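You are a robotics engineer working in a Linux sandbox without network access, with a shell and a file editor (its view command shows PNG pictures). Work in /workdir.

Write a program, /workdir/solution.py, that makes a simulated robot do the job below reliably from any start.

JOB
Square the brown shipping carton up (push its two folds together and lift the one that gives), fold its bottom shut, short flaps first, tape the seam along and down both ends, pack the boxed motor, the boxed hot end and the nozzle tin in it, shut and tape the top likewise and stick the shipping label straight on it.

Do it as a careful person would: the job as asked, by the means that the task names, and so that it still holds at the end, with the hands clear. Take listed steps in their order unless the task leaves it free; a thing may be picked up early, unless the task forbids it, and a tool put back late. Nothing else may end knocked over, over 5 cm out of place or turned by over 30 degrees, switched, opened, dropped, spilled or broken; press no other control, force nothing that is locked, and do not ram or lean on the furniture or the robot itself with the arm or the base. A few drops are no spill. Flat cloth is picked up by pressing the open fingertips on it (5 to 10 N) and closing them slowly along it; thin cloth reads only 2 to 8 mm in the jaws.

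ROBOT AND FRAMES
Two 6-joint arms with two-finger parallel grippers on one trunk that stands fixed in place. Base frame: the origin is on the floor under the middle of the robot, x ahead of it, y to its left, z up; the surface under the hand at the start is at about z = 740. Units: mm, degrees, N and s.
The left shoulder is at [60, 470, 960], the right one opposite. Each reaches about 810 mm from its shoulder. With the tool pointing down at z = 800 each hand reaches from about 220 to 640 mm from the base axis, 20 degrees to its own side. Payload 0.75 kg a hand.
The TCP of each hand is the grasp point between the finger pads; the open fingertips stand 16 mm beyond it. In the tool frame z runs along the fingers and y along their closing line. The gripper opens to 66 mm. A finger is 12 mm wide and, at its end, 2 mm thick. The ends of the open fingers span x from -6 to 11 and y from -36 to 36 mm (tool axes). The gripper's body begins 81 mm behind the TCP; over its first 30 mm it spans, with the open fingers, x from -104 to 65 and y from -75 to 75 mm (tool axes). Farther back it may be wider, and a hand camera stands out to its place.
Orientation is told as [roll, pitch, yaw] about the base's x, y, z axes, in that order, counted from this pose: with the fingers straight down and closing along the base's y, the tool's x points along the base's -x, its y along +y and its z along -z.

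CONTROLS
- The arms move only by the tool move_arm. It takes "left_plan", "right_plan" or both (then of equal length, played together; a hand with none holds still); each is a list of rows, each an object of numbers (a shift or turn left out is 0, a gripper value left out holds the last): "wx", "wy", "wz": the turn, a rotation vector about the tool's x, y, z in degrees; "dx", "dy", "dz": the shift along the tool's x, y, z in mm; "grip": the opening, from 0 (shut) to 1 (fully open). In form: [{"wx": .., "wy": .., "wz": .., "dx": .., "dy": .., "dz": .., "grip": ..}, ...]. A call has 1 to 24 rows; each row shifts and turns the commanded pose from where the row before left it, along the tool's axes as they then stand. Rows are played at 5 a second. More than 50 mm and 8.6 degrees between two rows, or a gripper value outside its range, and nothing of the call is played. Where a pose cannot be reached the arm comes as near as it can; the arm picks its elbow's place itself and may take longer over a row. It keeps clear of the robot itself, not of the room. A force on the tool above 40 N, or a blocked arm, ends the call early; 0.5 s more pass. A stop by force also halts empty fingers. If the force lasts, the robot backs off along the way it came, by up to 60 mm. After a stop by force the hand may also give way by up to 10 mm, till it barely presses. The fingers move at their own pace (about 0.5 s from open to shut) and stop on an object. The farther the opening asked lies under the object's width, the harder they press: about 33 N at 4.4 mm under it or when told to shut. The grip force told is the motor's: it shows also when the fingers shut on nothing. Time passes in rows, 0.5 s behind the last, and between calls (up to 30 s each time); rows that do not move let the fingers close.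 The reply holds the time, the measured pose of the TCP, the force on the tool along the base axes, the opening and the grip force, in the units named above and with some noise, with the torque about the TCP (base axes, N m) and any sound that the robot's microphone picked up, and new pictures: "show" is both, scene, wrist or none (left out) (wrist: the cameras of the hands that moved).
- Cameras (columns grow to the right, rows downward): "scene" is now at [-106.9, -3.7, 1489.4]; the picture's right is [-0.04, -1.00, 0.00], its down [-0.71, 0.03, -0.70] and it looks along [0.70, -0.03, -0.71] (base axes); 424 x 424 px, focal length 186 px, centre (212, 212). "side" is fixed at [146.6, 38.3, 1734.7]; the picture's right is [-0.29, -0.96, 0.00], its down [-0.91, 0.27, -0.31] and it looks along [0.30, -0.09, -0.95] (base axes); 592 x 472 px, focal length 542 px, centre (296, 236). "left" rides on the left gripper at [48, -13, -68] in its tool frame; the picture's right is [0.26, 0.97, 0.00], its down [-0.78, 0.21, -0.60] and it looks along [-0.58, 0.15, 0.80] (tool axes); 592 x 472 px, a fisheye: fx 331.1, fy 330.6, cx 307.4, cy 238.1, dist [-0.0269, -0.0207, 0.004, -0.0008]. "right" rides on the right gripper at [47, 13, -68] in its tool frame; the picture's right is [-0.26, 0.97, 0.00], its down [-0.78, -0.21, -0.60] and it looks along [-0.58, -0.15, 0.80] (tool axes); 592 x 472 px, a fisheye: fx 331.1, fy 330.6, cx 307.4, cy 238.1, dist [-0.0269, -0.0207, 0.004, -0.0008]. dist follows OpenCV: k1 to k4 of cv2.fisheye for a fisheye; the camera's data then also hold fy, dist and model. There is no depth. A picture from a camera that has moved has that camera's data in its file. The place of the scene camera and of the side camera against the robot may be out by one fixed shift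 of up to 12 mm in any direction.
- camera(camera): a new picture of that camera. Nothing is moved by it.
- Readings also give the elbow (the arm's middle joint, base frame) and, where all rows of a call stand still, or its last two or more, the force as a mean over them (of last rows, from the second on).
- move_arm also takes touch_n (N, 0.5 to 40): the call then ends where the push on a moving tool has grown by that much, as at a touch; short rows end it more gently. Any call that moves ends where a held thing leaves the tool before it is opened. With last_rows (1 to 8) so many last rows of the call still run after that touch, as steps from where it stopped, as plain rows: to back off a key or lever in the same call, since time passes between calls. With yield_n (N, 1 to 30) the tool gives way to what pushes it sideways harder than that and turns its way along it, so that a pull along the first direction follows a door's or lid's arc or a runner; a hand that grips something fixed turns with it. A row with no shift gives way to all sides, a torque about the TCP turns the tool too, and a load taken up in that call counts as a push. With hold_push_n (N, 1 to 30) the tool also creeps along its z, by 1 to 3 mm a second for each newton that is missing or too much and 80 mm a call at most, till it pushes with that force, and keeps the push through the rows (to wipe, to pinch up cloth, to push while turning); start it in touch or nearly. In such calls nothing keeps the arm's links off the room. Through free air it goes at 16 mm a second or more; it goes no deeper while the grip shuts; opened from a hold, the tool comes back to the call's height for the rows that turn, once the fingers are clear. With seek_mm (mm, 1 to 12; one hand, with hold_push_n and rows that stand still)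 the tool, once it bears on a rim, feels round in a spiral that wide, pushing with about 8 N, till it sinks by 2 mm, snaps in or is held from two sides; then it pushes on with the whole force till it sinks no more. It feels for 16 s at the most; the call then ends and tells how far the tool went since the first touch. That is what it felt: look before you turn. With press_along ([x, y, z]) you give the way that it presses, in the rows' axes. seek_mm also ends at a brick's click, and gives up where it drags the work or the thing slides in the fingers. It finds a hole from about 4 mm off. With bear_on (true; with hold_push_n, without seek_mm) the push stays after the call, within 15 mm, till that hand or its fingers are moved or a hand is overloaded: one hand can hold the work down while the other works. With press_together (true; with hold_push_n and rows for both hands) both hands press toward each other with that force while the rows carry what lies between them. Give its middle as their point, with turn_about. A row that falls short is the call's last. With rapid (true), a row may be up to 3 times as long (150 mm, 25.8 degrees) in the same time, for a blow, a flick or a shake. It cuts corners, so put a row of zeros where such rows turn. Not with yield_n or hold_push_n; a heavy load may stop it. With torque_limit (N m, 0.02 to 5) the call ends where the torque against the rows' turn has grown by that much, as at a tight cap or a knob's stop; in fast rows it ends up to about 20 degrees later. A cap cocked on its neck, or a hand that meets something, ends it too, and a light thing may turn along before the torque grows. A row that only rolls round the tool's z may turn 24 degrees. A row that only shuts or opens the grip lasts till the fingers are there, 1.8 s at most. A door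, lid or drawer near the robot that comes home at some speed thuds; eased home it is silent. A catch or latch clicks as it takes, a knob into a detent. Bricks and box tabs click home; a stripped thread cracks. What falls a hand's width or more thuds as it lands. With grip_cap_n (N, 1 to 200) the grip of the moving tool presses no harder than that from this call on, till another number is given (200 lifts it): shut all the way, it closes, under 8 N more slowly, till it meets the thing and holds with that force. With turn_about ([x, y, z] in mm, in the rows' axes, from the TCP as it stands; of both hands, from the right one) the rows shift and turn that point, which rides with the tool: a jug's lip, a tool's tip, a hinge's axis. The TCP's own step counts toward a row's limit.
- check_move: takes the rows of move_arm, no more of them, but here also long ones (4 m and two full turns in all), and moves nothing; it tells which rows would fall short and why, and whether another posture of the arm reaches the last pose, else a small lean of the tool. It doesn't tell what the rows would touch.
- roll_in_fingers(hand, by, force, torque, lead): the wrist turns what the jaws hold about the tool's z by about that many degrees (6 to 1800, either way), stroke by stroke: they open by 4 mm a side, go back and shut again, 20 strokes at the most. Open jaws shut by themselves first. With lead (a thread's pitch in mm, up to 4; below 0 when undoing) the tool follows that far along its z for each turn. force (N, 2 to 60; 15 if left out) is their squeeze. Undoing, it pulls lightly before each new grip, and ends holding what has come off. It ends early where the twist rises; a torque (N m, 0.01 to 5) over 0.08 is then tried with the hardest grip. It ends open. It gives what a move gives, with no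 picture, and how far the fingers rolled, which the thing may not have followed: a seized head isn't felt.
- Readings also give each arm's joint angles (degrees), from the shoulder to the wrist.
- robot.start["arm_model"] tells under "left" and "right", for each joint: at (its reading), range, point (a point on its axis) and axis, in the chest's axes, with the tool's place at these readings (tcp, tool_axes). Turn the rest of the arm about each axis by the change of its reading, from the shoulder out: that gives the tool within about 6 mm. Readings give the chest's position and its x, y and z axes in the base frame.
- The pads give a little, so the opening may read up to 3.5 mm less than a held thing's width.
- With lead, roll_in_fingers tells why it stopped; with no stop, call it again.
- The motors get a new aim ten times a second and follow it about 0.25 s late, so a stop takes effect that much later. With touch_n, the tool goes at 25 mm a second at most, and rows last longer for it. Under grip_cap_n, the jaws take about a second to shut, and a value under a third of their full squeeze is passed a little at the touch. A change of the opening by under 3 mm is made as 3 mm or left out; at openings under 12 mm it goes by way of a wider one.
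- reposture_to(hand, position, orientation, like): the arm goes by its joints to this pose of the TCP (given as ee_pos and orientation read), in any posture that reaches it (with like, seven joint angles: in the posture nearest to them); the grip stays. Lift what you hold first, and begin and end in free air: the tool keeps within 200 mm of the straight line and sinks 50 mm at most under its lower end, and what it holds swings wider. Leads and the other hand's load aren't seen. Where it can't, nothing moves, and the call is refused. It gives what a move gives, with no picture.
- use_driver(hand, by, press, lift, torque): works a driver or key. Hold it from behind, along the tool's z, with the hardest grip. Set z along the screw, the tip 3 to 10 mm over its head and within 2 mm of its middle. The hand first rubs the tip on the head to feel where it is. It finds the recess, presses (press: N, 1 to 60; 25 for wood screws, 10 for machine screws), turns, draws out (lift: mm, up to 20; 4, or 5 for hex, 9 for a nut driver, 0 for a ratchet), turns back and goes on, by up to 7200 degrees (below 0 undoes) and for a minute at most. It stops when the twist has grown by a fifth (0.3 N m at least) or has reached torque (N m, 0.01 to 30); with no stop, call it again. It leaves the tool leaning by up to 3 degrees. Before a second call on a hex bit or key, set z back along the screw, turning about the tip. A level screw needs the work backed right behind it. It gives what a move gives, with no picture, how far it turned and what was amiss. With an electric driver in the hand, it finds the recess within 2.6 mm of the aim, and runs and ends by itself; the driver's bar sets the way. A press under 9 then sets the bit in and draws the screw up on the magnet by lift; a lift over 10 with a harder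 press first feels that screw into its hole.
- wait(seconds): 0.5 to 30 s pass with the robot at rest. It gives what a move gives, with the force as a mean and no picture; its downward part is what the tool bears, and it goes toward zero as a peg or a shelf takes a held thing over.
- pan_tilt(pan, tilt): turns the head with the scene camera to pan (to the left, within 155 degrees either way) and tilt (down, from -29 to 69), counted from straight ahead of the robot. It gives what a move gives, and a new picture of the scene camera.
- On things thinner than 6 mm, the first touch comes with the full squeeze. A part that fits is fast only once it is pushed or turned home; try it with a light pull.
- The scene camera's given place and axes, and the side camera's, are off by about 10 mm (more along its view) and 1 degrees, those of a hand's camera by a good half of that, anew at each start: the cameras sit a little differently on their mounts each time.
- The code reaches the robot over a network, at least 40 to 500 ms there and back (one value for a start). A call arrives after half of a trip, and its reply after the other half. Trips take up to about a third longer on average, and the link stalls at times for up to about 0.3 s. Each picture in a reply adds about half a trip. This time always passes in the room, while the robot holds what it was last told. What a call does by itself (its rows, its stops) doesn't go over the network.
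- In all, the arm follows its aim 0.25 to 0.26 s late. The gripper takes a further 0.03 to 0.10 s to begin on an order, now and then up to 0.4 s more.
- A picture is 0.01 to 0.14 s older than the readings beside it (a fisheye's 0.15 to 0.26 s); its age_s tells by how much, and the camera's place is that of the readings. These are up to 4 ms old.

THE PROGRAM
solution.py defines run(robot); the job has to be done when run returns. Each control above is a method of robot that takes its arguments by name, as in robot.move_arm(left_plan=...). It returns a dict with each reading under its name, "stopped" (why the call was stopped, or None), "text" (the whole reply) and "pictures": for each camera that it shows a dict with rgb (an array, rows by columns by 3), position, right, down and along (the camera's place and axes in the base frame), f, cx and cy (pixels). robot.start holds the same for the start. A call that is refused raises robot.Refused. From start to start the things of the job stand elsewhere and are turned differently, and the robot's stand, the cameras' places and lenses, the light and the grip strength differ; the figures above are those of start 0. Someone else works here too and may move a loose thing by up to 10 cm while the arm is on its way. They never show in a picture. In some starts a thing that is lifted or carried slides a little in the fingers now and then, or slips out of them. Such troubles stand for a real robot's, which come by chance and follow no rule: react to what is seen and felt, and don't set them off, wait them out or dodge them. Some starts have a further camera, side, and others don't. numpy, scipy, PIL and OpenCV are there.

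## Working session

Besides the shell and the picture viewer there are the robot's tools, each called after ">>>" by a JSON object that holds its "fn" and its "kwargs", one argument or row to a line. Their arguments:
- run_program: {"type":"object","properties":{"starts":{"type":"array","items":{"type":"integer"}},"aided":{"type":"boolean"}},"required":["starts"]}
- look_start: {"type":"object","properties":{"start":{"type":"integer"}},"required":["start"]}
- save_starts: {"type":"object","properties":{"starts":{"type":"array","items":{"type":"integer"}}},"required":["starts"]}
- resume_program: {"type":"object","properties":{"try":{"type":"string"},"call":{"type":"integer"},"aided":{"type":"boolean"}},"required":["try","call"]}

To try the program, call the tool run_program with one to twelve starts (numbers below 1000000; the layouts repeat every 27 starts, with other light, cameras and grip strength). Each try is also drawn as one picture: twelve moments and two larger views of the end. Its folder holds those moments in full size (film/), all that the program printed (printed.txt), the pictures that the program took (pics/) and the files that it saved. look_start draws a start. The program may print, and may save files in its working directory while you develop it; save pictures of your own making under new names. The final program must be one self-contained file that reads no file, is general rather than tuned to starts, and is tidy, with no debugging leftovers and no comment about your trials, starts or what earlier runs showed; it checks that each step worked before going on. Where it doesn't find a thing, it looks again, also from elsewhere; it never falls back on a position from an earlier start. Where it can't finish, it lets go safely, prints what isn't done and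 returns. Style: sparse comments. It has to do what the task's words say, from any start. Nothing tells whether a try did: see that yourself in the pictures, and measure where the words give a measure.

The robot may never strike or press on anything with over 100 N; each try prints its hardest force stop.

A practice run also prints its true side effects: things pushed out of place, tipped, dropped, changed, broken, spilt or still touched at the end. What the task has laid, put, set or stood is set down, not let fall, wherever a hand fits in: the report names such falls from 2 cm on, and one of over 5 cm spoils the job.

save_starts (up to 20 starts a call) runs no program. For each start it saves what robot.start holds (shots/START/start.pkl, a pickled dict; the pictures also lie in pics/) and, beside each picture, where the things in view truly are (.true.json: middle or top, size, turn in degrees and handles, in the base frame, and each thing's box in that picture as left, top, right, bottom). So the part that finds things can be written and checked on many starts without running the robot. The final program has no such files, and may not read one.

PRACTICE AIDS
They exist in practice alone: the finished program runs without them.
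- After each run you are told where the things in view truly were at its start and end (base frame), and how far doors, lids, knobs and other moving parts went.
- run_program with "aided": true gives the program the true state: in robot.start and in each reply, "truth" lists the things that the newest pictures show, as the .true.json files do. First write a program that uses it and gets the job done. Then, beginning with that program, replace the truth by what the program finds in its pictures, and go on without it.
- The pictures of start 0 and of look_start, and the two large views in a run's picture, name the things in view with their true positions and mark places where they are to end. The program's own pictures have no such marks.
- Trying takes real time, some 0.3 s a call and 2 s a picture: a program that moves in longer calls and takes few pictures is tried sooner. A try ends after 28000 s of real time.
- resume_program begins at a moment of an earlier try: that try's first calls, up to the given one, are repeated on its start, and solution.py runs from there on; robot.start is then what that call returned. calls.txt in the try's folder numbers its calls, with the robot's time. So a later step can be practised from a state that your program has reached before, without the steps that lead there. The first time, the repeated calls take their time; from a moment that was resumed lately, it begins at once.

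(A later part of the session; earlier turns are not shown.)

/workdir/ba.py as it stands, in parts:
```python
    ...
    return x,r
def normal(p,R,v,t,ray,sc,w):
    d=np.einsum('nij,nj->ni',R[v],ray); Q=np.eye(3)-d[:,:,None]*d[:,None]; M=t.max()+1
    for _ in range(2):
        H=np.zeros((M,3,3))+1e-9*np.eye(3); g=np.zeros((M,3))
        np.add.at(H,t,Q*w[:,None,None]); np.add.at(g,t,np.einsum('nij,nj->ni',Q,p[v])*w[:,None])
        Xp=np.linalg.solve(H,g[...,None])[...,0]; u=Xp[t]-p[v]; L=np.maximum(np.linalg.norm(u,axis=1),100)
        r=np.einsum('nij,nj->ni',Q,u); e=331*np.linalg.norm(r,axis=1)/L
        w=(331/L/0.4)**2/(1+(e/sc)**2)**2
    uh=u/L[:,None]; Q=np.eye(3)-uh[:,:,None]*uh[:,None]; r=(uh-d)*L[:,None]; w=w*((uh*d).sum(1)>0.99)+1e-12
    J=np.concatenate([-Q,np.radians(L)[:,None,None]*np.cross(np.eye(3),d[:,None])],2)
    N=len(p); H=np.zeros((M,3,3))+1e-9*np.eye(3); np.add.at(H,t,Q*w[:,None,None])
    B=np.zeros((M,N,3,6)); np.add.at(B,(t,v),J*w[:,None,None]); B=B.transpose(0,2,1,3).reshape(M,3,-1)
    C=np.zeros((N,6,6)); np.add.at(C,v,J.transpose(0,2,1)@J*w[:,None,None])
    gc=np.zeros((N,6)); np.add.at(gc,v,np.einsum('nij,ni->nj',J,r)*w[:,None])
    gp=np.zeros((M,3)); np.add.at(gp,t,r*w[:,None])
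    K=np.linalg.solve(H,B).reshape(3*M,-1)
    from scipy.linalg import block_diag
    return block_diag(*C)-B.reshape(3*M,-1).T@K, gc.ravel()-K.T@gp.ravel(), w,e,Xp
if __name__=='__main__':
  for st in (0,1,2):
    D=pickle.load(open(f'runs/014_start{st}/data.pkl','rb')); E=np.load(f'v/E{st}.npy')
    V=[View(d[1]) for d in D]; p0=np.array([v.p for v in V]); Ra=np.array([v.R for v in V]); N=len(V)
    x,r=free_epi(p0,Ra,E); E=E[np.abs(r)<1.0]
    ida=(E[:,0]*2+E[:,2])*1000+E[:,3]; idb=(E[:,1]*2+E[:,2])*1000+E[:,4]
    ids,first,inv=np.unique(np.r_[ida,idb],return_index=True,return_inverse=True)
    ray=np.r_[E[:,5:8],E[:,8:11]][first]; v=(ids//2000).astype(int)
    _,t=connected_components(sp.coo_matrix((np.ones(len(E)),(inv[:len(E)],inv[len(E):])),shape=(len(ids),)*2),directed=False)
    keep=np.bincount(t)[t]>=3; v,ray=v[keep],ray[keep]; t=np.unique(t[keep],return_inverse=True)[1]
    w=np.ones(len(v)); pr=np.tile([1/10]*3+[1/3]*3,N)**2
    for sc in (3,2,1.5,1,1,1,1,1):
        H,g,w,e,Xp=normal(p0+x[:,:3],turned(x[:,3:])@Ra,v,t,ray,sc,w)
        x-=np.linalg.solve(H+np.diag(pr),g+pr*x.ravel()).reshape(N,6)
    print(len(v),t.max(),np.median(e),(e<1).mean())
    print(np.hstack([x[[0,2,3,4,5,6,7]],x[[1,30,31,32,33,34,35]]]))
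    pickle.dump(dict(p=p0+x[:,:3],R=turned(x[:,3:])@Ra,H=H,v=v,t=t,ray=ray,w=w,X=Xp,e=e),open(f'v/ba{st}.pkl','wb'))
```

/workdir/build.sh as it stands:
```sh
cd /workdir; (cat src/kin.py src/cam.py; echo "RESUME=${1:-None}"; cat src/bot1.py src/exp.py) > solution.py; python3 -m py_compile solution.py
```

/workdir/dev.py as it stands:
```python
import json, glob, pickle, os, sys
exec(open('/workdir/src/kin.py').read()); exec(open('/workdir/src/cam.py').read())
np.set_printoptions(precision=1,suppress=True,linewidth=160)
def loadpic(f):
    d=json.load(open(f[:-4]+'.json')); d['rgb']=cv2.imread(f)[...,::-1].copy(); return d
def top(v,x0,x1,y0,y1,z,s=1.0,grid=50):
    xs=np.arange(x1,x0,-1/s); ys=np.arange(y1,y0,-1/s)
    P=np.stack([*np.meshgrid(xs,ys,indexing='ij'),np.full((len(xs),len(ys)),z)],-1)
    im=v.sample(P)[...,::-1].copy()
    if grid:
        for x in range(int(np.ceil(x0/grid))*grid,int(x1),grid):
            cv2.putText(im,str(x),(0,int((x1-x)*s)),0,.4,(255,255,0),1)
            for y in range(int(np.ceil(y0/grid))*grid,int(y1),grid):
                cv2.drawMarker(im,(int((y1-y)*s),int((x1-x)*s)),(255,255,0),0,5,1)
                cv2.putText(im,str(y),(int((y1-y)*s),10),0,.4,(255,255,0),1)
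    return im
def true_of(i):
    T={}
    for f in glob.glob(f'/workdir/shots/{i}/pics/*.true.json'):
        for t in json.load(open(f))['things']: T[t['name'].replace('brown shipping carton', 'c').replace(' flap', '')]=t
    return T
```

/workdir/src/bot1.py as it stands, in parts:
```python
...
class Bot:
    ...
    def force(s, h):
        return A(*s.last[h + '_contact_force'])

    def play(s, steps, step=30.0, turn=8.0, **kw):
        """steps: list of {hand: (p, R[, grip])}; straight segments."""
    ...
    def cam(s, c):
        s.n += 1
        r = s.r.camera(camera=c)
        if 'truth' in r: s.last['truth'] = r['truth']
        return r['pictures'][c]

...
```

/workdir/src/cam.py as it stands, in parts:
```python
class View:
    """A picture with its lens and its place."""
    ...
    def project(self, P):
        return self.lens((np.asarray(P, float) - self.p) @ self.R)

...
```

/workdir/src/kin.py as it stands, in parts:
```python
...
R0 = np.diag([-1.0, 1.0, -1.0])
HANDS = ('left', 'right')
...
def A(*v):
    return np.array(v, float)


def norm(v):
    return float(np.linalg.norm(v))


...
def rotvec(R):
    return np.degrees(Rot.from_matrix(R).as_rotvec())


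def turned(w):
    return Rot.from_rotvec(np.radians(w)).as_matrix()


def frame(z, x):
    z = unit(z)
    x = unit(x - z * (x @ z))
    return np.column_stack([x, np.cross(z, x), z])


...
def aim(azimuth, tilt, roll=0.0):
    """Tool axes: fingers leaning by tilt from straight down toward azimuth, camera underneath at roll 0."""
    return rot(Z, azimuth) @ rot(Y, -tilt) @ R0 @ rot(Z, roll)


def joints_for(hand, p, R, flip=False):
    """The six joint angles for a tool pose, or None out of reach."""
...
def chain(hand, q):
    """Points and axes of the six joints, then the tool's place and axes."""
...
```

```bash
cd /workdir && python3 - <<'E'
s=open('ba.py').read()
s=s.replace("    J=np.concatenate([-Q,","    uh=u/L[:,None]; Q=np.eye(3)-uh[:,:,None]*uh[:,None]; r=(uh-d)*L[:,None]; w=w*((uh*d).sum(1)>0.99)+1e-12\n    J=np.concatenate([-Q,")
open('ba.py','w').write(s)
E
python3 ba.py
cat > t7.py <<'E'
exec(open('dev.py').read())
np.set_printoptions(precision=2)
S=[]
for st in (0,1,2):
    D=pickle.load(open(f'runs/014_start{st}/data.pkl','rb')); B=pickle.load(open(f'v/ba{st}.pkl','rb'))
    rows=[]
    for i,(h,pic,r) in enumerate(D):
        if h not in HANDS: continue
        p=A(*r[h+'_ee_pos']); R=Rot.from_euler('xyz',r[h+'_orientation'],degrees=True).as_matrix()@R0
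        v=View(pic); q=joints_for(h,p,R)
        rows.append(dict(i=i,h=h,p=p,R=R,q=q,qc=joints_for(h,*r['cmd']),mp=R.T@(v.p-p),mR=R.T@v.R,cp=B['p'][i],cR=B['R'][i],n=int((B['e'][B['v']==i]<1).sum()),H=B['H'][6*i:6*i+6,6*i:6*i+6],vp=v.p,vR=v.R))
    for h in HANDS: print(st,h,np.mean([r['mp'] for r in rows if r['h']==h],0),np.std([r['mp'] for r in rows if r['h']==h],0))
    S.append(rows)
pickle.dump(S,open('v/S.pkl','wb'))
E
python3 t7.py
```

```text
inl 0.7952561144439317 0.2468726818794938
14477 2024 205.2300172297246 0.10672100573323202
[[ 171.1  -68.9   34.    -0.4   49.4   65.4   -8.2  -22.5  -16.4 -189.7   17.1  321.6]
 [ -39.3   48.7    1.4    1.3   59.7   46.2   -0.     0.     0.    -0.     0.     0. ]
 [   0.     0.     0.     0.5    0.4   -1.4    0.1    0.     0.    -0.8    5.     3.4]
 [ 134.5   20.3  -12.4   54.2   20.2  -52.9  -58.6   15.   128.3   -0.7   -5.2   64.9]
 [   6.7   -0.9   16.4    7.7    6.8    5.2    1.3    4.5   -0.9    2.3   -0.     0.1]
 [   3.9   -4.2  -17.     3.7   -3.3   -5.     9.3   58.5   20.1  -29.    58.9   21.7]
 [-154.7 -139.5  101.9   -0.8   11.7   17.4   38.9  -15.7  -28.3  -17.3   13.1   56. ]]
inl 0.8136423976309609 0.21152348693586465
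14507 1929 273.37239423994055 0.046115668298063
[[-136.   -46.1   16.8 2990.8 -720.3 -878.5   -0.     0.    -0.    -0.     0.    -0. ]
 [  -1.1    0.8    0.2  -19.1   17.5   -3.7    4.3    6.3   38.4   -1.3    3.     1.9]
 [-130.    45.4  184.9  -66.4   10.9   -9.8    7.5   15.4   12.2 -119.  -261.9  434.7]
 [-193.3 -101.8  -17.3  -24.5  -10.2    6.6   32.6   51.9   39.6    6.3   23.9  -14. ]
 [ -33.8  -10.6  -31.    -8.5   -2.3   -4.8    1.    26.    32.3 -213.1   50.2   78.9]
 [-169.9  219.7    2.8   -7.8  -12.1  -24.5    0.3   -0.1    0.5   -0.1   -0.4   -0.1]
 [-278.1   35.9 -207.7   43.1   12.   108.4  -49.8  -52.3   47.1    1.3   -5.9   13.5]]
inl 0.8026547768096686 0.2423624155996508
18409 2073 259.6723374104009 0.03063718833179423
[[ -29.3   30.8   41.3    1.7    0.5    2.4    8.8   53.4  -36.1  -27.5   -6.    20. ]
 [ -47.9    9.3    5.2   -0.     1.1    0.3   -0.7   -0.3    0.1   25.7    0.8  -18.5]
 [ 155.2 -376.6   66.5  -45.6  107.3   23.3  -17.4  -65.2  -73.4  -35.4  -22.4   19.5]
 [   0.9    2.5    1.2   12.6   31.3  -14.3  -10.9   16.    11.1   -0.3    0.    -0.7]
 [   1.3  -25.   -83.4  -26.1   15.3    3.7   99.3  -83.7  -78.6    3.6   30.8   -3.9]
 [ -54.8   -4.8   36.6  -41.1   -5.5    1.4   13.9    3.6   35.6   14.4  -12.4   -5.7]
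 [  -0.4   -0.4   -0.4    0.3   -0.2   -0.1  -30.6   -6.1   -8.6  -10.    13.7   -9.5]]
0 left [ 47.85 -13.35 -68.18] [0.69 0.59 0.25]
0 right [ 47.47  12.75 -68.01] [0.23 0.21 0.14]
1 left [ 47.21 -12.92 -67.98] [0.63 0.48 0.24]
1 right [ 47.53  12.62 -68.01] [0.19 0.17 0.19]
2 left [ 47.58 -13.32 -68.08] [0.59 0.27 0.22]
2 right [ 47.46  12.62 -67.96] [0.16 0.21 0.18]
```

```bash
cd /workdir && python3 - <<'E'
s=open('ba.py').read()
i=s.index("def normal"); j=s.index("if __name__")
s=s[:i]+'''from scipy.linalg import block_diag
def total(index,values,n):
    out=np.zeros((n,*values.shape[1:])); np.add.at(out,index,values); return out
def triang(p,R,v,t,ray):
    d=np.einsum('nij,nj->ni',R[v],ray); Q=np.eye(3)-d[:,:,None]*d[:,None]; M=t.max()+1; w=np.ones(len(v))
    for sc in (20,10,5,3,2,1):
        Qw=Q*w[:,None,None]
        Xp=np.linalg.solve(total(t,Qw,M)+1e-12*np.eye(3),total(t,Qw@p[v][...,None],M))[...,0]
        w=1/(1+(np.linalg.norm(np.cross(Xp[t]-p[v],d),axis=1)/sc)**2)
    return Xp
def normal(p,R,Xp,v,t,ray,sc):
    N,M=len(p),len(Xp)
    d=np.einsum('nij,nj->ni',R[v],ray); u=Xp[t]-p[v]; L=np.linalg.norm(u,axis=1)[:,None]; u=u/L
    e=331*np.linalg.norm(u-d,axis=1); w=(331/0.4/(1+(e/sc)**2))[:,None,None]
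    r=(u-d)[...,None]*w; P=(np.eye(3)-u[:,:,None]*u[:,None])/np.maximum(L,100)[...,None]*w
    J=np.concatenate([-P,np.radians(np.cross(np.eye(3),d[:,None]))*w],2); Pt,Jt=P.transpose(0,2,1),J.transpose(0,2,1)
    Hi=np.linalg.inv(total(t,Pt@P,M)+1e-5*np.eye(3)); gp=total(t,Pt@r,M)
    B=total(t*N+v,Pt@J,M*N).reshape(M,N,3,6).transpose(0,2,1,3).reshape(M,3,-1); K=(Hi@B).reshape(3*M,-1)
    return block_diag(*total(v,Jt@J,N))-B.reshape(3*M,-1).T@K, total(v,Jt@r,N).ravel()-K.T@gp.ravel(), e, lambda dx: np.clip(-(Hi@gp)[...,0]-(K@dx).reshape(M,3),-30,30)
'''+s[j:]
s=s.replace("""        H,g,w,e,Xp=normal(p0+x[:,:3],turned(x[:,3:])@Ra,v,t,ray,sc,w)
        x-=np.linalg.solve(H+np.diag(pr),g+pr*x.ravel()).reshape(N,6)""","""        H,g,e,back=normal(p0+x[:,:3],turned(x[:,3:])@Ra,Xp,v,t,ray,sc)
        dx=-np.linalg.solve(H+np.diag(pr),g+pr*x.ravel()); x+=dx.reshape(N,6); Xp+=back(dx)""").replace("    w=np.ones(len(v)); pr","    Xp=triang(p0+x[:,:3],turned(x[:,3:])@Ra,v,t,ray); w=None; pr")
open('ba.py','w').write(s)
E
python3 ba.py; python3 t7.py >/dev/null
```

```text
inl 0.7952561144439317 0.2468726818794938
14477 2024 0.3689017395088934 0.7429025350556054
[[ -9.9  -9.6  -3.8   0.3   0.1   1.3  -8.7  -9.7  -2.1  -0.1   0.9   1.8]
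 [-10.9  -0.3  -0.3   0.1   3.7  -2.    1.5  -1.6   4.9  -3.4  -1.3  -3.2]
 [ -2.1   6.   -1.4   1.6   3.7  -1.3   2.4   3.8   5.4  -4.2  -2.4  -2.6]
 [  0.7   5.3  -2.4   2.1   3.2  -1.7  -1.1   3.9   5.9  -1.9  -2.6  -3. ]
 [ -0.7   4.6  -2.3   2.    3.2  -1.8   3.5   2.3   2.6  -1.7  -2.1  -2. ]
 [ -1.8   2.7   1.4   1.9   4.   -1.1  -3.1   0.5   2.5  -1.8  -1.   -2.4]
 [ -4.8   0.7  -4.1   0.7   2.2  -2.9   2.3  -1.3   4.   -1.9  -1.8  -3.2]]
inl 0.8136423976309609 0.21152348693586465
14507 1929 0.3388452582752929 0.7626662990280554
[[ -2.8 -17.1   2.7   0.8   0.2   0.7 -12.7 -22.    4.3   0.3   0.4   0.3]
 [ -4.4   8.1  -2.3  -2.2   0.7   1.    5.3   1.9   2.1   1.9  -2.   -2.6]
 [ -5.7   5.3  -2.   -1.9   1.1   0.8   5.7  -0.9   1.9   0.9  -1.7  -3.2]
 [ -0.1   4.9  -3.2  -1.5   1.8   1.1   2.7  -0.2   4.1   2.   -0.7  -3.1]
 [  7.    0.4  -2.5  -0.6   2.3   1.    1.4   3.1   4.1   2.5  -1.5  -2.9]
 [  1.1   2.7  -2.7  -1.3   1.7   1.1   1.8   2.8   2.4   1.9  -1.7  -3. ]
 [  3.7   2.6  -2.4  -0.9   1.6   1.7   1.4   1.6   4.5   3.2  -1.4  -2.3]]
inl 0.8026547768096686 0.2423624155996508
18409 2073 0.4379896804842666 0.6803194089847358
[[20.2 -1.6 10.6 -0.1  1.4 -1.   9.1 -0.3 11.   0.2  1.3 -0.6]
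 [ 2.2 -5.3  2.8 -1.5  0.1  1.3  1.6 -2.  -1.1 -1.8 -3.4  0.2]
 [ 0.2 -5.6  0.3 -1.4 -0.2  1.3  1.3  0.1 -3.2 -1.1 -3.2  0.7]
 [ 3.6 -5.  -0.5 -0.5 -0.3  1.5 -3.4 -5.6 -7.3 -2.9 -2.1  0.3]
 [ 5.7 -4.9 -0.7 -0.1 -0.5  1.5 -1.7 -1.8 -3.5 -1.6 -2.   1.3]
 [ 5.1 -5.3 -2.1 -0.5 -0.5  1.6 -3.2 -1.8 -4.7 -1.4 -2.2  1.5]
 [ 2.2 -4.9 -4.2 -0.1 -0.7  1.6 -0.4 -2.3 -1.2 -1.7 -2.7  0.9]]
```

```bash
cd /workdir && cat > t8.py <<'E'
exec(open('dev.py').read())
np.set_printoptions(precision=2)
S=pickle.load(open('v/S.pkl','rb'))
D=pickle.load(open(f'runs/014_start0/data.pkl','rb'))
for h in HANDS:
  rows=[r for r in S[0] if r['h']==h]
  mR=Rot.from_matrix([r['mR'] for r in rows]).mean().as_matrix(); mp=np.mean([r['mp'] for r in rows],0)
  for r in rows[:9]:
    j=D[r['i']][2][h+'_joint angles']; j=A(*j[:2],*j[3:])
    R=r['vR']@mR.T; qv=joints_for(h,r['vp']-R@mp,R)
    print(r['q']-j,qv-j,r['qc']-j)
E
python3 t8.py
```

```text
[ 0.01 -0.06  0.13 -0.02 -0.11 -0.02] [ 0.01 -0.11  0.22  0.02 -0.14  0.01] [ 0.36  0.45 -0.8  -0.65  0.42 -0.21]
[-0.01  0.01 -0.07  0.04  0.04  0.  ] [ 0.1  -0.11  0.17  0.04 -0.15  0.15] [ 0.13  0.07 -0.07 -0.33 -0.38  0.01]
[-0.05 -0.1   0.11  0.09 -0.1  -0.01] [ 0.09 -0.05  0.06  0.02 -0.17  0.15] [-0.12 -1.08 -0.46  0.36  0.12  0.05]
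[-0.01  0.04 -0.   -0.03 -0.08  0.08] [ 0.07  0.    0.06 -0.08 -0.14  0.2 ] [ 0.02 -1.67  0.85  0.1  -0.7   0.43]
[-0.01  0.03 -0.03 -0.02 -0.05  0.02] [ 0.07  0.01  0.04 -0.02 -0.12  0.13] [ 0.09 -1.14  0.59 -0.23  0.01 -0.07]
[ 0.04  0.03  0.    0.06 -0.    0.09] [ 0.16 -0.03  0.13  0.05 -0.2   0.12] [ 0.08  0.49  0.18  0.38 -0.21  0.  ]
[-0.05 -0.   -0.01  0.1  -0.01 -0.02] [ 0.04  0.02 -0.01 -0.   -0.11  0.07] [-0.06 -0.97  0.48 -0.42 -0.55  0.4 ]
[-0.07  0.04 -0.05  0.07 -0.01 -0.11] [ 0.08 -0.    0.05  0.05 -0.2   0.02] [-0.07 -1.07  0.29  0.36 -0.17  0.25]
[-0.02  0.    0.08  0.01 -0.11  0.1 ] [ 0.02 -0.01  0.08 -0.03 -0.11  0.12] [-0.39 -0.73 -0.75  0.46  0.38 -0.51]
[ 0.02  0.04 -0.01 -0.02  0.03  0.12] [ 0.08  0.04 -0.   -0.1  -0.1   0.16] [ 0.27  0.46 -0.92 -0.84  0.11  0.14]
[-0.03  0.05 -0.06  0.05  0.02  0.11] [ 0.01 -0.01  0.04 -0.03 -0.07  0.16] [ 0.14  0.37 -0.55 -0.74  0.26  0.43]
[ 0.03 -0.06 -0.    0.05  0.01  0.12] [ 0.06  0.03 -0.1  -0.    0.02  0.14] [ 0.06 -1.03  0.34 -0.82 -0.18  0.47]
[-0.02  0.02  0.04  0.04 -0.02 -0.02] [ 0.03  0.04  0.01 -0.08 -0.02  0.07] [-0.11 -0.86  0.18 -0.61 -0.09  0.44]
[-0.03  0.04 -0.03  0.1  -0.01 -0.02] [ 0.03  0.08 -0.09 -0.03 -0.05  0.09] [-0.03  0.48 -0.55 -0.01  0.2   0.15]
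[-0.02 -0.07  0.06  0.09 -0.04  0.02] [ 0.04 -0.01 -0.05 -0.03  0.01  0.07] [-0.08 -0.58  0.01 -0.58  0.37  0.25]
[ 0.07  0.    0.05 -0.04  0.01  0.07] [ 0.07  0.07 -0.   -0.11  0.01  0.16] [ 0.24 -0.36  0.1  -0.54  0.25  0.57]
[-0.   -0.05  0.13 -0.02 -0.12  0.11] [-0.    0.    0.02 -0.07 -0.04  0.13] [ 0.13  0.54 -0.55 -0.42  0.26  0.76]
[-0.05 -0.08 -0.01  0.05 -0.06  0.03] [ 0.02 -0.07 -0.04 -0.01 -0.02  0.08] [ 0.27 -0.26 -0.13 -0.76  0.14  0.89]
```

```bash
cd /workdir && cat > t8.py <<'E'
exec(open('dev.py').read())
np.set_printoptions(precision=2)
S=pickle.load(open('v/S.pkl','rb'))
def grav(h,q):
    P,ax,t,R=chain(h,q)
    ms=[(1,0.79,P[1]*.3+P[2]*.7),(2,0.73,P[2]*.38+P[3]*.62),(4,0.12,P[3]+47*R[:,2]),(5,0.85,P[3]+R@A(-12,0,115))]
    return A(*[sum(m*9.81e-3*ax[j]@np.cross(c-P[j],-Z) for k,m,c in ms if k>=j) for j in range(6)])
for rows in S:
    for h in HANDS:
        rr=[r for r in rows if r['h']==h]
        mR=Rot.from_matrix([r['mR'] for r in rr]).mean().as_matrix(); mp=np.mean([r['mp'] for r in rr],0)
        for r in rr:
            r['mR'],r['mp']=mR,mp; R=r['vR']@mR.T; r['q']=joints_for(h,r['vp']-R@mp,R); r['tau']=grav(h,r['q'])
def fit(rows,mode):
    rows=[r for r in rows if r['n']>60]
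    def res(x,full=False):
        G=turned(x[3:6]); out=[]; dq=[]
        for r in rows:
            y=x[7:].reshape(2,-1)[HANDS.index(r['h'])]
            q=r['q']+y[:6]
            if mode>=1: q=q+y[12:18]*r['tau']
            if mode>=2: q=q+y[18:24]*np.sign(r['tau'])
            if mode>=3: q=q+y[24:30]*(r['qc']-r['q'])
            _,_,p,R=chain(r['h'],q)
            cp=A(400,0,1000)+G@(r['cp']-A(400,0,1000))*(1+x[6]/100)+x[:3]
            out.append(np.r_[p+R@(r['mp']+y[6:9])-cp,rotvec(R@turned(y[9:12])@r['mR']@(G@r['cR']).T)])
            if full:
                Rt=G@r['cR']@(turned(y[9:12])@r['mR']).T; dq.append(joints_for(r['h'],cp-Rt@(r['mp']+y[6:9]),Rt)-r['q'])
        out=np.array(out)
        if full: return out,np.array(dq)
        return np.r_[(out*A(1,1,1,5,5,5)).ravel(),x[7:]*0.1]
    x=least_squares(res,np.zeros(7+2*(12+6*mode)),loss='soft_l1').x
    e,dq=res(x,True); print('mode',mode,len(rows),'rms',e.std(0),'gauge',x[:7])
    if mode>=2: print(x[7:].reshape(2,-1,6).transpose(1,0,2).reshape(-1,12))
    return rows,dq
O=[]
for rows in S:
    for m in (0,1,2,3): o=fit(rows,m)
    O.append(o)
pickle.dump(O,open('v/O.pkl','wb'))
E
time python3 t8.py
```

```text
mode 0 55 rms [0.33 0.44 0.49 0.08 0.07 0.05] gauge [-2.28 11.98  3.97 -0.   -0.27 -0.27 -0.02]
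mode 1 55 rms [0.33 0.45 0.46 0.08 0.07 0.04] gauge [-2.42 11.86  3.4  -0.02 -0.24 -0.27 -0.02]
mode 2 55 rms [0.33 0.45 0.46 0.08 0.07 0.04] gauge [-2.43 11.86  3.4  -0.02 -0.24 -0.26 -0.02]
[[-1.07 -0.02 -0.32  0.26  3.66 -1.72  2.24 -0.03 -0.42 -3.61 -1.12  4.37]
 [ 4.79 -0.91  4.32  0.14  0.6   1.47 -3.7   1.89 -2.95 -0.37 -0.23  1.73]
 [-0.   -0.01  0.03  0.22 -0.18 -0.76 -0.    0.01  0.07  0.14 -0.06  0.47]
 [-0.   -0.02 -0.32  0.    0.01  0.01  0.   -0.03 -0.42  0.01  0.   -0.  ]]
mode 3 55 rms [0.3  0.47 0.43 0.06 0.06 0.05] gauge [-2.58 12.    3.46 -0.01 -0.22 -0.26  0.02]
[[-1.09 -0.05 -0.3   0.24  3.68 -1.73  2.25 -0.04 -0.4  -3.55 -1.12  4.37]
 [ 4.81 -0.91  4.25  0.14  0.59  1.47 -3.66  1.89 -3.06 -0.38 -0.23  1.73]
 [-0.   -0.    0.03  0.18 -0.15 -0.45 -0.    0.01  0.07  0.15 -0.04  0.25]
 [ 0.   -0.05 -0.3   0.01  0.01 -0.    0.   -0.04 -0.4   0.   -0.    0.  ]
 [ 0.   -0.01  0.01  0.21  0.03  0.06  0.14  0.02  0.05  0.12  0.08  0.06]]
mode 0 51 rms [0.48 0.35 0.49 0.06 0.07 0.05] gauge [ 3.17  2.98 -3.38 -0.39 -0.27 -0.39 -0.25]
mode 1 51 rms [0.47 0.34 0.45 0.05 0.06 0.05] gauge [ 3.01  3.27 -2.89 -0.38 -0.27 -0.36 -0.23]
mode 2 51 rms [0.48 0.34 0.45 0.05 0.06 0.05] gauge [ 3.01  3.28 -2.93 -0.38 -0.27 -0.36 -0.23]
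[[-1.03 -0.33  0.22  2.12  0.16 -1.53  0.6  -0.13  0.06 -1.   -1.58  1.7 ]
 [-3.43  4.   11.11  0.47  0.21 -0.82 -4.31 -2.08  0.43  0.09 -0.91  2.56]
 [-0.    0.02 -0.04 -0.01 -0.19  0.01  0.   -0.    0.03 -0.27 -0.17  0.03]
 [ 0.   -0.33  0.22  0.   -0.   -0.    0.   -0.13  0.06  0.01 -0.01  0.02]]
mode 3 51 rms [0.48 0.33 0.45 0.05 0.06 0.05] gauge [ 3.07  3.46 -3.   -0.37 -0.27 -0.36 -0.24]
[[-1.05 -0.34  0.24  2.12  0.16 -1.54  0.61 -0.11  0.04 -1.03 -1.59  1.71]
 [-3.48  4.02 11.12  0.47  0.2  -0.82 -4.31 -2.06  0.51  0.08 -0.9   2.56]
 [ 0.    0.02 -0.05  0.02 -0.19 -0.08  0.   -0.01  0.03 -0.25 -0.18  0.32]
 [-0.   -0.34  0.24 -0.01  0.   -0.    0.   -0.11  0.04  0.01 -0.01  0.01]
 [-0.05 -0.   -0.02  0.08 -0.01 -0.05  0.02 -0.   -0.01 -0.07 -0.02 -0.02]]
mode 0 53 rms [0.42 0.53 0.49 0.06 0.09 0.05] gauge [ 3.84 -0.28  7.15 -0.2  -1.39  0.96 -0.22]
mode 1 53 rms [0.41 0.53 0.48 0.05 0.08 0.05] gauge [ 3.6  -0.49  7.15 -0.22 -1.39  0.94 -0.2 ]
mode 2 53 rms [0.41 0.53 0.48 0.05 0.07 0.05] gauge [ 3.56 -0.57  7.09 -0.22 -1.38  0.93 -0.19]
[[-0.16  0.03 -0.35  0.03 -1.52  1.59  0.83 -0.15 -0.15 -2.07 -3.24 -0.68]
 [ 2.59 -1.81 -2.92 -0.49 -0.02 -0.68  3.99  0.59 -3.83 -0.43  0.73 -0.36]
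 [-0.    0.   -0.03 -0.04 -0.11 -1.86 -0.    0.02  0.01  0.17 -0.12 -2.08]
 [-0.    0.03 -0.35 -0.   -0.01  0.03  0.   -0.15 -0.15  0.07 -0.01  0.01]]
mode 3 53 rms [0.39 0.51 0.44 0.06 0.07 0.05] gauge [ 3.56 -0.65  7.29 -0.22 -1.39  0.93 -0.17]
[[-0.15  0.05 -0.36  0.02 -1.5   1.6   0.83 -0.16 -0.14 -2.05 -3.21 -0.7 ]
 [ 2.6  -1.81 -3.   -0.49 -0.01 -0.69  3.95  0.59 -3.86 -0.42  0.72 -0.38]
 [ 0.    0.   -0.03 -0.01 -0.12 -1.47 -0.    0.02  0.01  0.19 -0.15 -2.23]
 [-0.    0.05 -0.36 -0.   -0.01  0.02 -0.   -0.16 -0.14  0.07 -0.01  0.02]
 [-0.    0.03  0.04 -0.06  0.04  0.03 -0.08  0.01 -0.01  0.04 -0.05  0.01]]
real	1m32.335s
user	1m38.005s
sys	0m0.266s
```

```bash
cd /workdir
cat > t9.py <<'E'
exec(open('dev.py').read())
np.set_printoptions(precision=2)
rng=np.random.default_rng(1); h='left'
mp=A(48,-13,-68); mR=frame(A(-.58,.15,.8),A(.26,.97,0))
D=pickle.load(open('runs/014_start0/data.pkl','rb')); pic=D[2][1]
mask=np.percentile(np.array([d[1]['rgb'].max(2) for d in D if d[0]==h]),85,axis=0)>110
LP=np.array([A(730,y,760)+t*A(170,0,240) for y in np.linspace(-150,150,5) for t in np.linspace(0,1,5)])
TP=np.array([A(x,y,750) for y in np.linspace(-400,400,9) for x in (350,450,550)])
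def vis(v,P):
    px=np.round(v.project(P)).astype(int); ok=(px[:,0]>=0)&(px[:,0]<592)&(px[:,1]>=0)&(px[:,1]<472)
    return mask[px[ok,1],px[ok,0]].sum()/len(P)
BODY=np.array([[x,y,z] for x in (-104,65) for y in (-75,75) for z in(-81,-130)]+[[0,36,16],[0,-36,16]])
def safe(q):
    _,_,p,R=chain(h,q); B=p+BODY@R.T
    return B[:,2].min()>885 and B[:,1].min()>45 and B[:,0].max()<650
def jac(q,cam=True):
    P,ax,p,R=chain(h,q); c=p+R@mp if cam else p
    J=np.zeros((6,19)); k=np.pi/180
    J[:3,:6]=np.cross(ax,c-P).T*k; J[3:,:6]=ax.T
    if cam: J[:3,6:9]=R; J[3:,9:12]=R
    J[:3,12:15]=np.eye(3); J[:3,15:18]=np.cross(np.eye(3),c).T*k; J[3:,15:18]=np.eye(3); J[:3,18]=c/100
    return J
C=[]
while len(C)<700:
    q=np.round(rng.uniform([-5,-45,45,-110,25,-140],[70,55,140,110,115,140])/5)*5
    if not safe(q): continue
    _,_,p,R=chain(h,q); v=View(pic,p+R@mp,R@mR)
    if vis(v,LP)<0.7 or vis(v,TP)<0.3 or norm(v.p-A(812,0,873))>620: continue
    C.append(q)
W=A(1/.8,1/.8,1/.8,10,10,10)[:,None]
I=np.array([(jac(q)*W).T@(jac(q)*W) for q in C])
P0=np.diag(1/A(2,1,1,3,3,3,5,5,5,1,1,.2,50,50,50,.3,3,.3,.2)**2)
TQ=[joints_for(h,A(x,y,z),aim(a,t)) for x,y in((350,0),(450,100),(450,330)) for z in(780,950) for a,t in((-50,20),(-90,70),(0,40))]
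T=sum(jac(q,False)[:3].T@jac(q,False)[:3] for q in TQ if q is not None)/len(TQ)
for K in (8,10):
    sel=list(rng.choice(len(C),K))
    for it in range(4):
        for k in range(K):
            B=P0+I[sel].sum(0)-I[sel[k]]; c=np.einsum('nij,ji->n',np.linalg.inv(B+I),T); c[[s for i,s in enumerate(sel) if i!=k]]=9e9; sel[k]=c.argmin()
    print(K,np.sqrt(c.min()))
import itertools
Q=[C[i] for i in sel]; home=A(15,-25,115,0,80,10)
cost=lambda a,b: np.abs(a-b).max()+1000*(not all(safe(a+(b-a)*t) for t in np.linspace(0,1,15)))
Q=[home]+Q; M=np.array([[cost(a,b) for b in Q] for a in Q]); best=(9e9,)
for it in range(300):
    o=[0]+list(rng.permutation(K)+1)+[0]; f=lambda o:M[o[:-1],o[1:]].sum()
    for _ in range(3):
        for i,j in itertools.combinations(range(1,K+2),2):
            n=o[:i]+o[i:j][::-1]+o[j:]
            if f(n)<f(o): o=n
    best=min(best,(f(o),o))
print(best[0],[Q[i].astype(int).tolist() for i in best[1]])
E
time python3 t9.py
python3 - <<'E'
import cv2,numpy as np
out=[]
for h in ('left','right'):
    acc=np.zeros((472,592))
    for i in range(27):
        im=cv2.imread(f'/workdir/shots/{i}/pics/000_{h}.png')
        if im is None or im.shape[:2]!=(472,592): print(i,None if im is None else im.shape); continue
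        acc+=im.max(2)<70
    out.append((255-acc*9).astype(np.uint8))
cv2.imwrite('/workdir/v/a.jpg',np.hstack(out))
import pickle
np.set_printoptions(precision=0,suppress=True)
S=[pickle.load(open(f'/workdir/shots/{i}/start.pkl','rb')) for i in range(27)]
for k in ('left_ee_pos','right_ee_pos','left_joint angles','right_joint angles'):
    a=np.array([s[k] for s in S]); print(k,a.min(0),a.max(0))
print([ (s['pictures']['left']['f'],s['pictures']['left']['cx'],s['pictures']['scene']['f']) for s in S[:6]])
E
```

```text
8 0.8629759489153477
10 0.768317698123011
990.0 [[15, -25, 115, 0, 80, 10], [0, 35, 80, 70, 110, -30], [0, 15, 135, 100, 95, -65], [25, -20, 135, 80, 35, -120], [45, 20, 60, -30, 90, -105], [70, 5, 130, -105, 55, -135], [60, -10, 125, -105, 35, -10], [-5, 20, 90, 45, 50, 140], [-5, 5, 125, 100, 35, 70], [35, 25, 45, 25, 100, 35], [65, 10, 125, -80, 50, 100], [15, -25, 115, 0, 80, 10]]
left_ee_pos [303. 181. 991.] [ 450.  401. 1093.]
right_ee_pos [276. -91. 962.] [ 353.  -10. 1062.]
left_joint angles [10. -4.  0. 82. -0. 80. 10.] [ 50.  10.   0. 102.   0.  97.  50.]
right_joint angles [54. 18.  0. 30.  0. 84. 53.] [ 63.  46.   0.  71.   0. 105.  63.]
[(331.1, 307.4, 185.9), (331.1, 307.4, 181.3), (331.1, 307.4, 167.6), (331.1, 307.4, 179.3), (331.1, 307.4, 203.8), (331.1, 307.4, 177.6)]
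real	0m10.283s
user	0m9.411s
sys	0m0.258s
```

View /workdir/v/a.jpg

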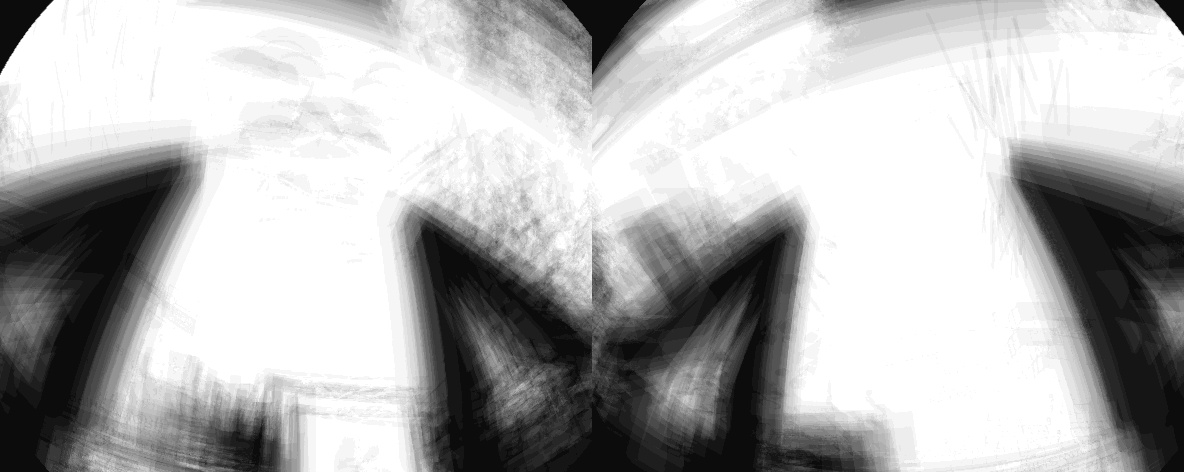

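```bash
cd /workdir && cp src/exp.py src/exp_old1.py && cat > src/exp.py <<'E'
SURVEY=[[15, -25, 115, 0, 80, 10], [0, 35, 80, 70, 110, -30], [0, 15, 135, 100, 95, -65], [25, -20, 135, 80, 35, -120], [45, 20, 60, -30, 90, -105], [70, 5, 130, -105, 55, -135], [60, -10, 125, -105, 35, -10], [-5, 20, 90, 45, 50, 140], [-5, 5, 125, 100, 35, 70], [35, 25, 45, 25, 100, 35], [65, 10, 125, -80, 50, 100], [15, -25, 115, 0, 80, 10]]
def run(robot):
    b = Bot(robot); b.report=lambda h:None
    for h in HANDS:
        b.last=robot.reposture_to(hand=h,position=b.last[h+'_ee_pos'],orientation=b.last[h+'_orientation'],like=b.last[h+'_joint angles']) if h=='left' else robot.reposture_to(hand=h,position=robot.start[h+'_ee_pos'],orientation=robot.start[h+'_orientation'],like=robot.start[h+'_joint angles'])
    cur={h:joints_for(h,*b.cmd[h]) for h in HANDS}
    D=[];F=[]
    def to(q,still=0,**kw):
        n=int(max(np.abs(q-cur[h]).max() for h in HANDS)/4)+1
        b.play([{h:chain(h,cur[h]+(q-cur[h])*min(1,i/n))[2:] for h in HANDS} for i in range(1,n+1+still)],step=45,**kw)
        for h in HANDS: F.append((h,cur[h],q,b.q(h),b.force(h),still)); cur[h]=q
    for q in SURVEY:
        to(A(*q),2,show='wrist')
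        for h in HANDS: D.append((h,b.last['pictures'][h],{k:v for k,v in b.last.items() if k!='pictures'}))
    D.append(('scene',b.cam('scene'),{}))
    rng=np.random.default_rng(0)
    for i in range(14):
        while True:
            q=joints_for('left',A(rng.uniform(300,520),rng.uniform(170,380),rng.uniform(920,1050)),aim(rng.uniform(-90,0),rng.uniform(0,60),rng.uniform(-60,60)))
            if q is not None and q[4]>25 and abs(q[5])<140 and q[2]>45: break
        to(q)
        for k in range(3): q=q+rng.choice([-1,1],6)*rng.uniform(.3,3,6); to(q)
        to(q,8)
    pickle.dump((D,F),open('data.pkl','wb'))
E
sh build.sh
```

```text
(no output)
```

>>> {"fn": "run_program", "kwargs": {
  "starts": [0,1,5032],
  "aided": true
}}

```text
start 0: the program ran to its end; ended at 206 s after 97 calls; force stops 0; side effects: none; picture: runs/023_start0/film.png
truly, at the start (base frame, mm): brown shipping carton middle [442.0, 99.0, 742.0], turned -83.0 degrees; boxed motor middle [524.0, 314.0, 775.0], turned -95.0 degrees; brown shipping carton inside top [398.0, 94.0, 818.0], turned -83.0 degrees; boxed hot end middle [433.0, 330.0, 769.0], turned -104.0 degrees; nozzle tin middle [344.0, 342.0, 766.0], turned -100.0 degrees; shipping label middle [396.0, -428.0, 829.0], turned -93.0 degrees; brown shipping carton back bottom flap middle [373.0, -61.0, 751.0], turned to 0.0 degrees (shut 90.0, open 0.0); brown shipping carton back wall middle [461.0, -50.0, 751.0], turned to 178.0 degrees (shut 90.0, open 0.0); brown shipping carton front bottom flap middle [354.0, 88.0, 742.0], turned to 0.0 degrees (shut 90.0, open 0.0); brown shipping carton left bottom flap middle [354.0, 123.0, 748.0], turned to 0.0 degrees (shut 90.0, open 0.0); brown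 shipping carton back top flap middle [550.0, -38.0, 751.0], turned to 0.0 degrees (shut 90.0, open 0.0); red tape gun middle [466.0, -283.0, 783.0], turned -1.0 degrees; order board middle [435.0, 330.0, 747.0], turned -100.0 degrees; brown shipping carton left wall middle [438.0, 134.0, 748.0], turned to 2.0 degrees (shut 90.0, open 0.0); brown shipping carton front top flap middle [531.0, 110.0, 742.0], turned to 0.0 degrees (shut 90.0, open 0.0); brown shipping carton left top flap middle [522.0, 145.0, 748.0], turned to 0.0 degrees (shut 90.0, open 0.0)
truly, at the end (base frame, mm): brown shipping carton middle [442.0, 99.0, 742.0], turned -83.0 degrees; boxed motor middle [524.0, 314.0, 775.0], turned -95.0 degrees; brown shipping carton inside top [398.0, 94.0, 818.0], turned -83.0 degrees; boxed hot end middle [433.0, 330.0, 769.0], turned -104.0 degrees; nozzle tin middle [344.0, 342.0, 766.0], turned -100.0 degrees; shipping label middle [396.0, -428.0, 829.0], turned -93.0 degrees; label feeder middle [422.0, -429.0, 791.0], turned -93.0 degrees; red tape gun middle [466.0, -283.0, 783.0], turned -1.0 degrees; packing tool board middle [464.0, -364.0, 747.0], turned -93.0 degrees; order board middle [435.0, 330.0, 747.0], turned -100.0 degrees; brown shipping carton left top flap middle [522.0, 145.0, 748.0], turned to 0.0 degrees (shut 90.0, open 0.0); brown shipping carton left wall middle [438.0, 134.0, 748.0], turned to 2.0 degrees (shut 90.0, open 0.0); brown shipping carton front top flap middle [531.0, 110.0, 742.0], turned to 0.0 degrees (shut 90.0, open 0.0); brown shipping carton left bottom flap middle [354.0, 123.0, 748.0], turned to 0.0 degrees (shut 90.0, open 0.0); grey work t-shirt middle [522.0, 633.0, 784.0], its own corners (two of the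 hem, then the upper outer ends) [[428.0, 625.0, 743.0], [532.0, 651.0, 742.0], [441.0, 504.0, 752.0], [453.0, 692.0, 741.0]], the middle of its top edge [632.0, 601.0, 745.0], 12% lying open; brown shipping carton right wall middle [466.0, -85.0, 744.0], turned to 2.0 degrees (shut 90.0, open 0.0)
truly, parts that move: brown shipping carton back bottom flap turns from 90 (shut) to 0 (open) degrees: 0 at the start, 0 to 0 on the way, 0 at the end; brown shipping carton back wall turns from 90 (shut) to 0 (open) degrees: 178 at the start, 178 to 178 on the way, 178 at the end; brown shipping carton front bottom flap turns from 90 (shut) to 0 (open) degrees: 0 at the start, 0 to 0 on the way, 0 at the end; brown shipping carton left bottom flap turns from 90 (shut) to 0 (open) degrees: 0 at the start, 0 to 0 on the way, 0 at the end; brown shipping carton back top flap turns from 90 (shut) to 0 (open) degrees: 0 at the start, 0 to 0 on the way, 0 at the end; brown shipping carton left wall turns from 90 (shut) to 0 (open) degrees: 2 at the start, 2 to 2 on the way, 2 at the end; brown shipping carton front top flap turns from 90 (shut) to 0 (open) degrees: 0 at the start, 0 to 0 on the way, 0 at the end; brown shipping carton left top flap turns from 90 (shut) to 0 (open) degrees: 0 at the start, 0 to 0 on the way, 0 at the end

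start 1: the program ran to its end; ended at 209 s after 97 calls; force stops 0; side effects: none; picture: runs/023_start1/film.png
truly, at the start (base frame, mm): boxed motor middle [514.0, 315.0, 775.0], turned -84.0 degrees; brown shipping carton inside top [369.0, 76.0, 818.0], turned -96.0 degrees; boxed hot end middle [422.0, 313.0, 769.0], turned -93.0 degrees; nozzle tin middle [332.0, 306.0, 766.0], turned -89.0 degrees; shipping label middle [439.0, -452.0, 829.0], turned -79.0 degrees; brown shipping carton back bottom flap middle [309.0, -68.0, 751.0], turned to 0.0 degrees (shut 90.0, open 0.0); brown shipping carton back wall middle [398.0, -78.0, 751.0], turned to 178.0 degrees (shut 90.0, open 0.0); brown shipping carton front bottom flap middle [325.0, 81.0, 742.0], turned to 0.0 degrees (shut 90.0, open 0.0); brown shipping carton back top flap middle [486.0, -87.0, 751.0], turned to 0.0 degrees (shut 90.0, open 0.0); brown shipping carton left bottom flap middle [332.0, 115.0, 748.0], turned to 0.0 degrees (shut 90.0, open 0.0); brown shipping carton left wall middle [417.0, 106.0, 748.0], turned to 2.0 degrees (shut 90.0, open 0.0); brown shipping carton front top flap middle [502.0, 62.0, 742.0], turned to 0.0 degrees (shut 90.0, open 0.0); brown shipping carton left top flap middle [501.0, 98.0, 748.0], turned to 0.0 degrees (shut 90.0, open 0.0); red tape gun middle [471.0, -294.0, 783.0], turned 13.0 degrees; order board middle [424.0, 313.0, 747.0], turned -89.0 degrees; packing tool board middle [490.0, -373.0, 747.0], turned -79.0 degrees
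truly, at the end (base frame, mm): brown shipping carton middle [413.0, 72.0, 742.0], turned -96.0 degrees; boxed motor middle [514.0, 315.0, 775.0], turned -84.0 degrees; brown shipping carton inside top [369.0, 76.0, 818.0], turned -96.0 degrees; boxed hot end middle [422.0, 313.0, 769.0], turned -93.0 degrees; nozzle tin middle [332.0, 306.0, 766.0], turned -89.0 degrees; shipping label middle [439.0, -452.0, 829.0], turned -79.0 degrees; label feeder middle [465.0, -447.0, 791.0], turned -79.0 degrees; red tape gun middle [471.0, -294.0, 783.0], turned 13.0 degrees; packing tool board middle [490.0, -373.0, 747.0], turned -79.0 degrees; order board middle [424.0, 313.0, 747.0], turned -89.0 degrees; brown shipping carton right wall middle [394.0, -113.0, 744.0], turned to 2.0 degrees (shut 90.0, open 0.0); grey work t-shirt middle [522.0, 633.0, 784.0], its own corners (two of the hem, then the upper outer ends) [[428.0, 625.0, 743.0], [532.0, 651.0, 742.0], [441.0, 504.0, 752.0], [453.0, 692.0, 741.0]], the middle of its top edge [632.0, 601.0, 745.0], 12% lying open; brown shipping carton left wall middle [417.0, 106.0, 748.0], turned to 2.0 degrees (shut 90.0, open 0.0); brown shipping carton left top flap middle [501.0, 98.0, 748.0], turned to 0.0 degrees (shut 90.0, open 0.0); brown shipping carton back top flap middle [486.0, -87.0, 751.0], turned to 0.0 degrees (shut 90.0, open 0.0); brown shipping carton left bottom flap middle [332.0, 115.0, 748.0], turned to 0.0 degrees (shut 90.0, open 0.0)
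truly, parts that move: brown shipping carton back bottom flap turns from 90 (shut) to 0 (open) degrees: 0 at the start, 0 to 0 on the way, 0 at the end; brown shipping carton back wall turns from 90 (shut) to 0 (open) degrees: 178 at the start, 178 to 178 on the way, 178 at the end; brown shipping carton front bottom flap turns from 90 (shut) to 0 (open) degrees: 0 at the start, 0 to 0 on the way, 0 at the end; brown shipping carton back top flap turns from 90 (shut) to 0 (open) degrees: 0 at the start, 0 to 0 on the way, 0 at the end; brown shipping carton left bottom flap turns from 90 (shut) to 0 (open) degrees: 0 at the start, 0 to 0 on the way, 0 at the end; brown shipping carton left wall turns from 90 (shut) to 0 (open) degrees: 2 at the start, 2 to 2 on the way, 2 at the end; brown shipping carton front top flap turns from 90 (shut) to 0 (open) degrees: 0 at the start, 0 to 0 on the way, 0 at the end; brown shipping carton left top flap turns from 90 (shut) to 0 (open) degrees: 0 at the start, 0 to 0 on the way, 0 at the end

start 5032: the program ran to its end; ended at 237 s after 97 calls; force stops 0; side effects: none; picture: runs/023_start5032/film.png
truly, at the start (base frame, mm): brown shipping carton middle [430.0, 92.0, 742.0], turned -75.0 degrees; boxed motor middle [516.0, 351.0, 775.0], turned -80.0 degrees; brown shipping carton inside top [387.0, 80.0, 818.0], turned -75.0 degrees; boxed hot end middle [424.0, 343.0, 769.0], turned -89.0 degrees; nozzle tin middle [335.0, 331.0, 766.0], turned -85.0 degrees; shipping label middle [418.0, -400.0, 829.0], turned -96.0 degrees; order board middle [426.0, 343.0, 747.0], turned -85.0 degrees; brown shipping carton back bottom flap middle [384.0, -77.0, 751.0], turned to 0.0 degrees (shut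 90.0, open 0.0); brown shipping carton front bottom flap middle [344.0, 68.0, 742.0], turned to 0.0 degrees (shut 90.0, open 0.0); brown shipping carton left bottom flap middle [339.0, 103.0, 748.0], turned to 0.0 degrees (shut 90.0, open 0.0); brown shipping carton back wall middle [469.0, -53.0, 751.0], turned to 178.0 degrees (shut 90.0, open 0.0); brown shipping carton left wall middle [421.0, 125.0, 748.0], turned to 2.0 degrees (shut 90.0, open 0.0); brown shipping carton left top flap middle [502.0, 148.0, 748.0], turned to 0.0 degrees (shut 90.0, open 0.0); grey work t-shirt middle [522.0, 632.0, 784.0], its own corners (two of the hem, then the upper outer ends) [[428.0, 624.0, 743.0], [532.0, 651.0, 742.0], [441.0, 504.0, 752.0], [453.0, 692.0, 741.0]], the middle of its top edge [632.0, 600.0, 745.0], 12% lying open; brown shipping carton front top flap middle [515.0, 115.0, 742.0], turned to 0.0 degrees (shut 90.0, open 0.0); brown shipping carton back top flap middle [555.0, -30.0, 751.0], turned to 0.0 degrees (shut 90.0, open 0.0)
truly, at the end (base frame, mm): brown shipping carton middle [430.0, 92.0, 742.0], turned -75.0 degrees; boxed motor middle [516.0, 351.0, 775.0], turned -80.0 degrees; brown shipping carton inside top [387.0, 80.0, 818.0], turned -75.0 degrees; boxed hot end middle [424.0, 343.0, 769.0], turned -89.0 degrees; nozzle tin middle [335.0, 331.0, 766.0], turned -85.0 degrees; shipping label middle [418.0, -400.0, 829.0], turned -96.0 degrees; label feeder middle [444.0, -403.0, 791.0], turned -96.0 degrees; packing tool board middle [491.0, -340.0, 747.0], turned -96.0 degrees; order board middle [426.0, 343.0, 747.0], turned -85.0 degrees; red tape gun middle [497.0, -259.0, 783.0], turned -4.0 degrees; brown shipping carton left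 top flap middle [502.0, 148.0, 748.0], turned to 0.0 degrees (shut 90.0, open 0.0); brown shipping carton left wall middle [421.0, 125.0, 748.0], turned to 2.0 degrees (shut 90.0, open 0.0); brown shipping carton front top flap middle [515.0, 115.0, 742.0], turned to 0.0 degrees (shut 90.0, open 0.0); grey work t-shirt middle [522.0, 632.0, 784.0], its own corners (two of the hem, then the upper outer ends) [[428.0, 624.0, 743.0], [532.0, 651.0, 742.0], [441.0, 504.0, 752.0], [453.0, 692.0, 741.0]], the middle of its top edge [632.0, 600.0, 745.0], 12% lying open; brown shipping carton right bottom flap middle [397.0, -109.0, 744.0], turned to -0.0 degrees (shut 90.0, open 0.0); brown shipping carton right wall middle [479.0, -87.0, 744.0], turned to 2.0 degrees (shut 90.0, open 0.0)
truly, parts that move: brown shipping carton back bottom flap turns from 90 (shut) to 0 (open) degrees: 0 at the start, 0 to 0 on the way, 0 at the end; brown shipping carton front bottom flap turns from 90 (shut) to 0 (open) degrees: 0 at the start, 0 to 0 on the way, 0 at the end; brown shipping carton left bottom flap turns from 90 (shut) to 0 (open) degrees: 0 at the start, 0 to 0 on the way, 0 at the end; brown shipping carton back wall turns from 90 (shut) to 0 (open) degrees: 178 at the start, 178 to 178 on the way, 178 at the end; brown shipping carton left wall turns from 90 (shut) to 0 (open) degrees: 2 at the start, 2 to 2 on the way, 2 at the end; brown shipping carton left top flap turns from 90 (shut) to 0 (open) degrees: 0 at the start, 0 to 0 on the way, 0 at the end; brown shipping carton front top flap turns from 90 (shut) to 0 (open) degrees: 0 at the start, 0 to 0 on the way, 0 at the end; brown shipping carton back top flap turns from 90 (shut) to 0 (open) degrees: 0 at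 the start, 0 to 0 on the way, 0 at the end
```

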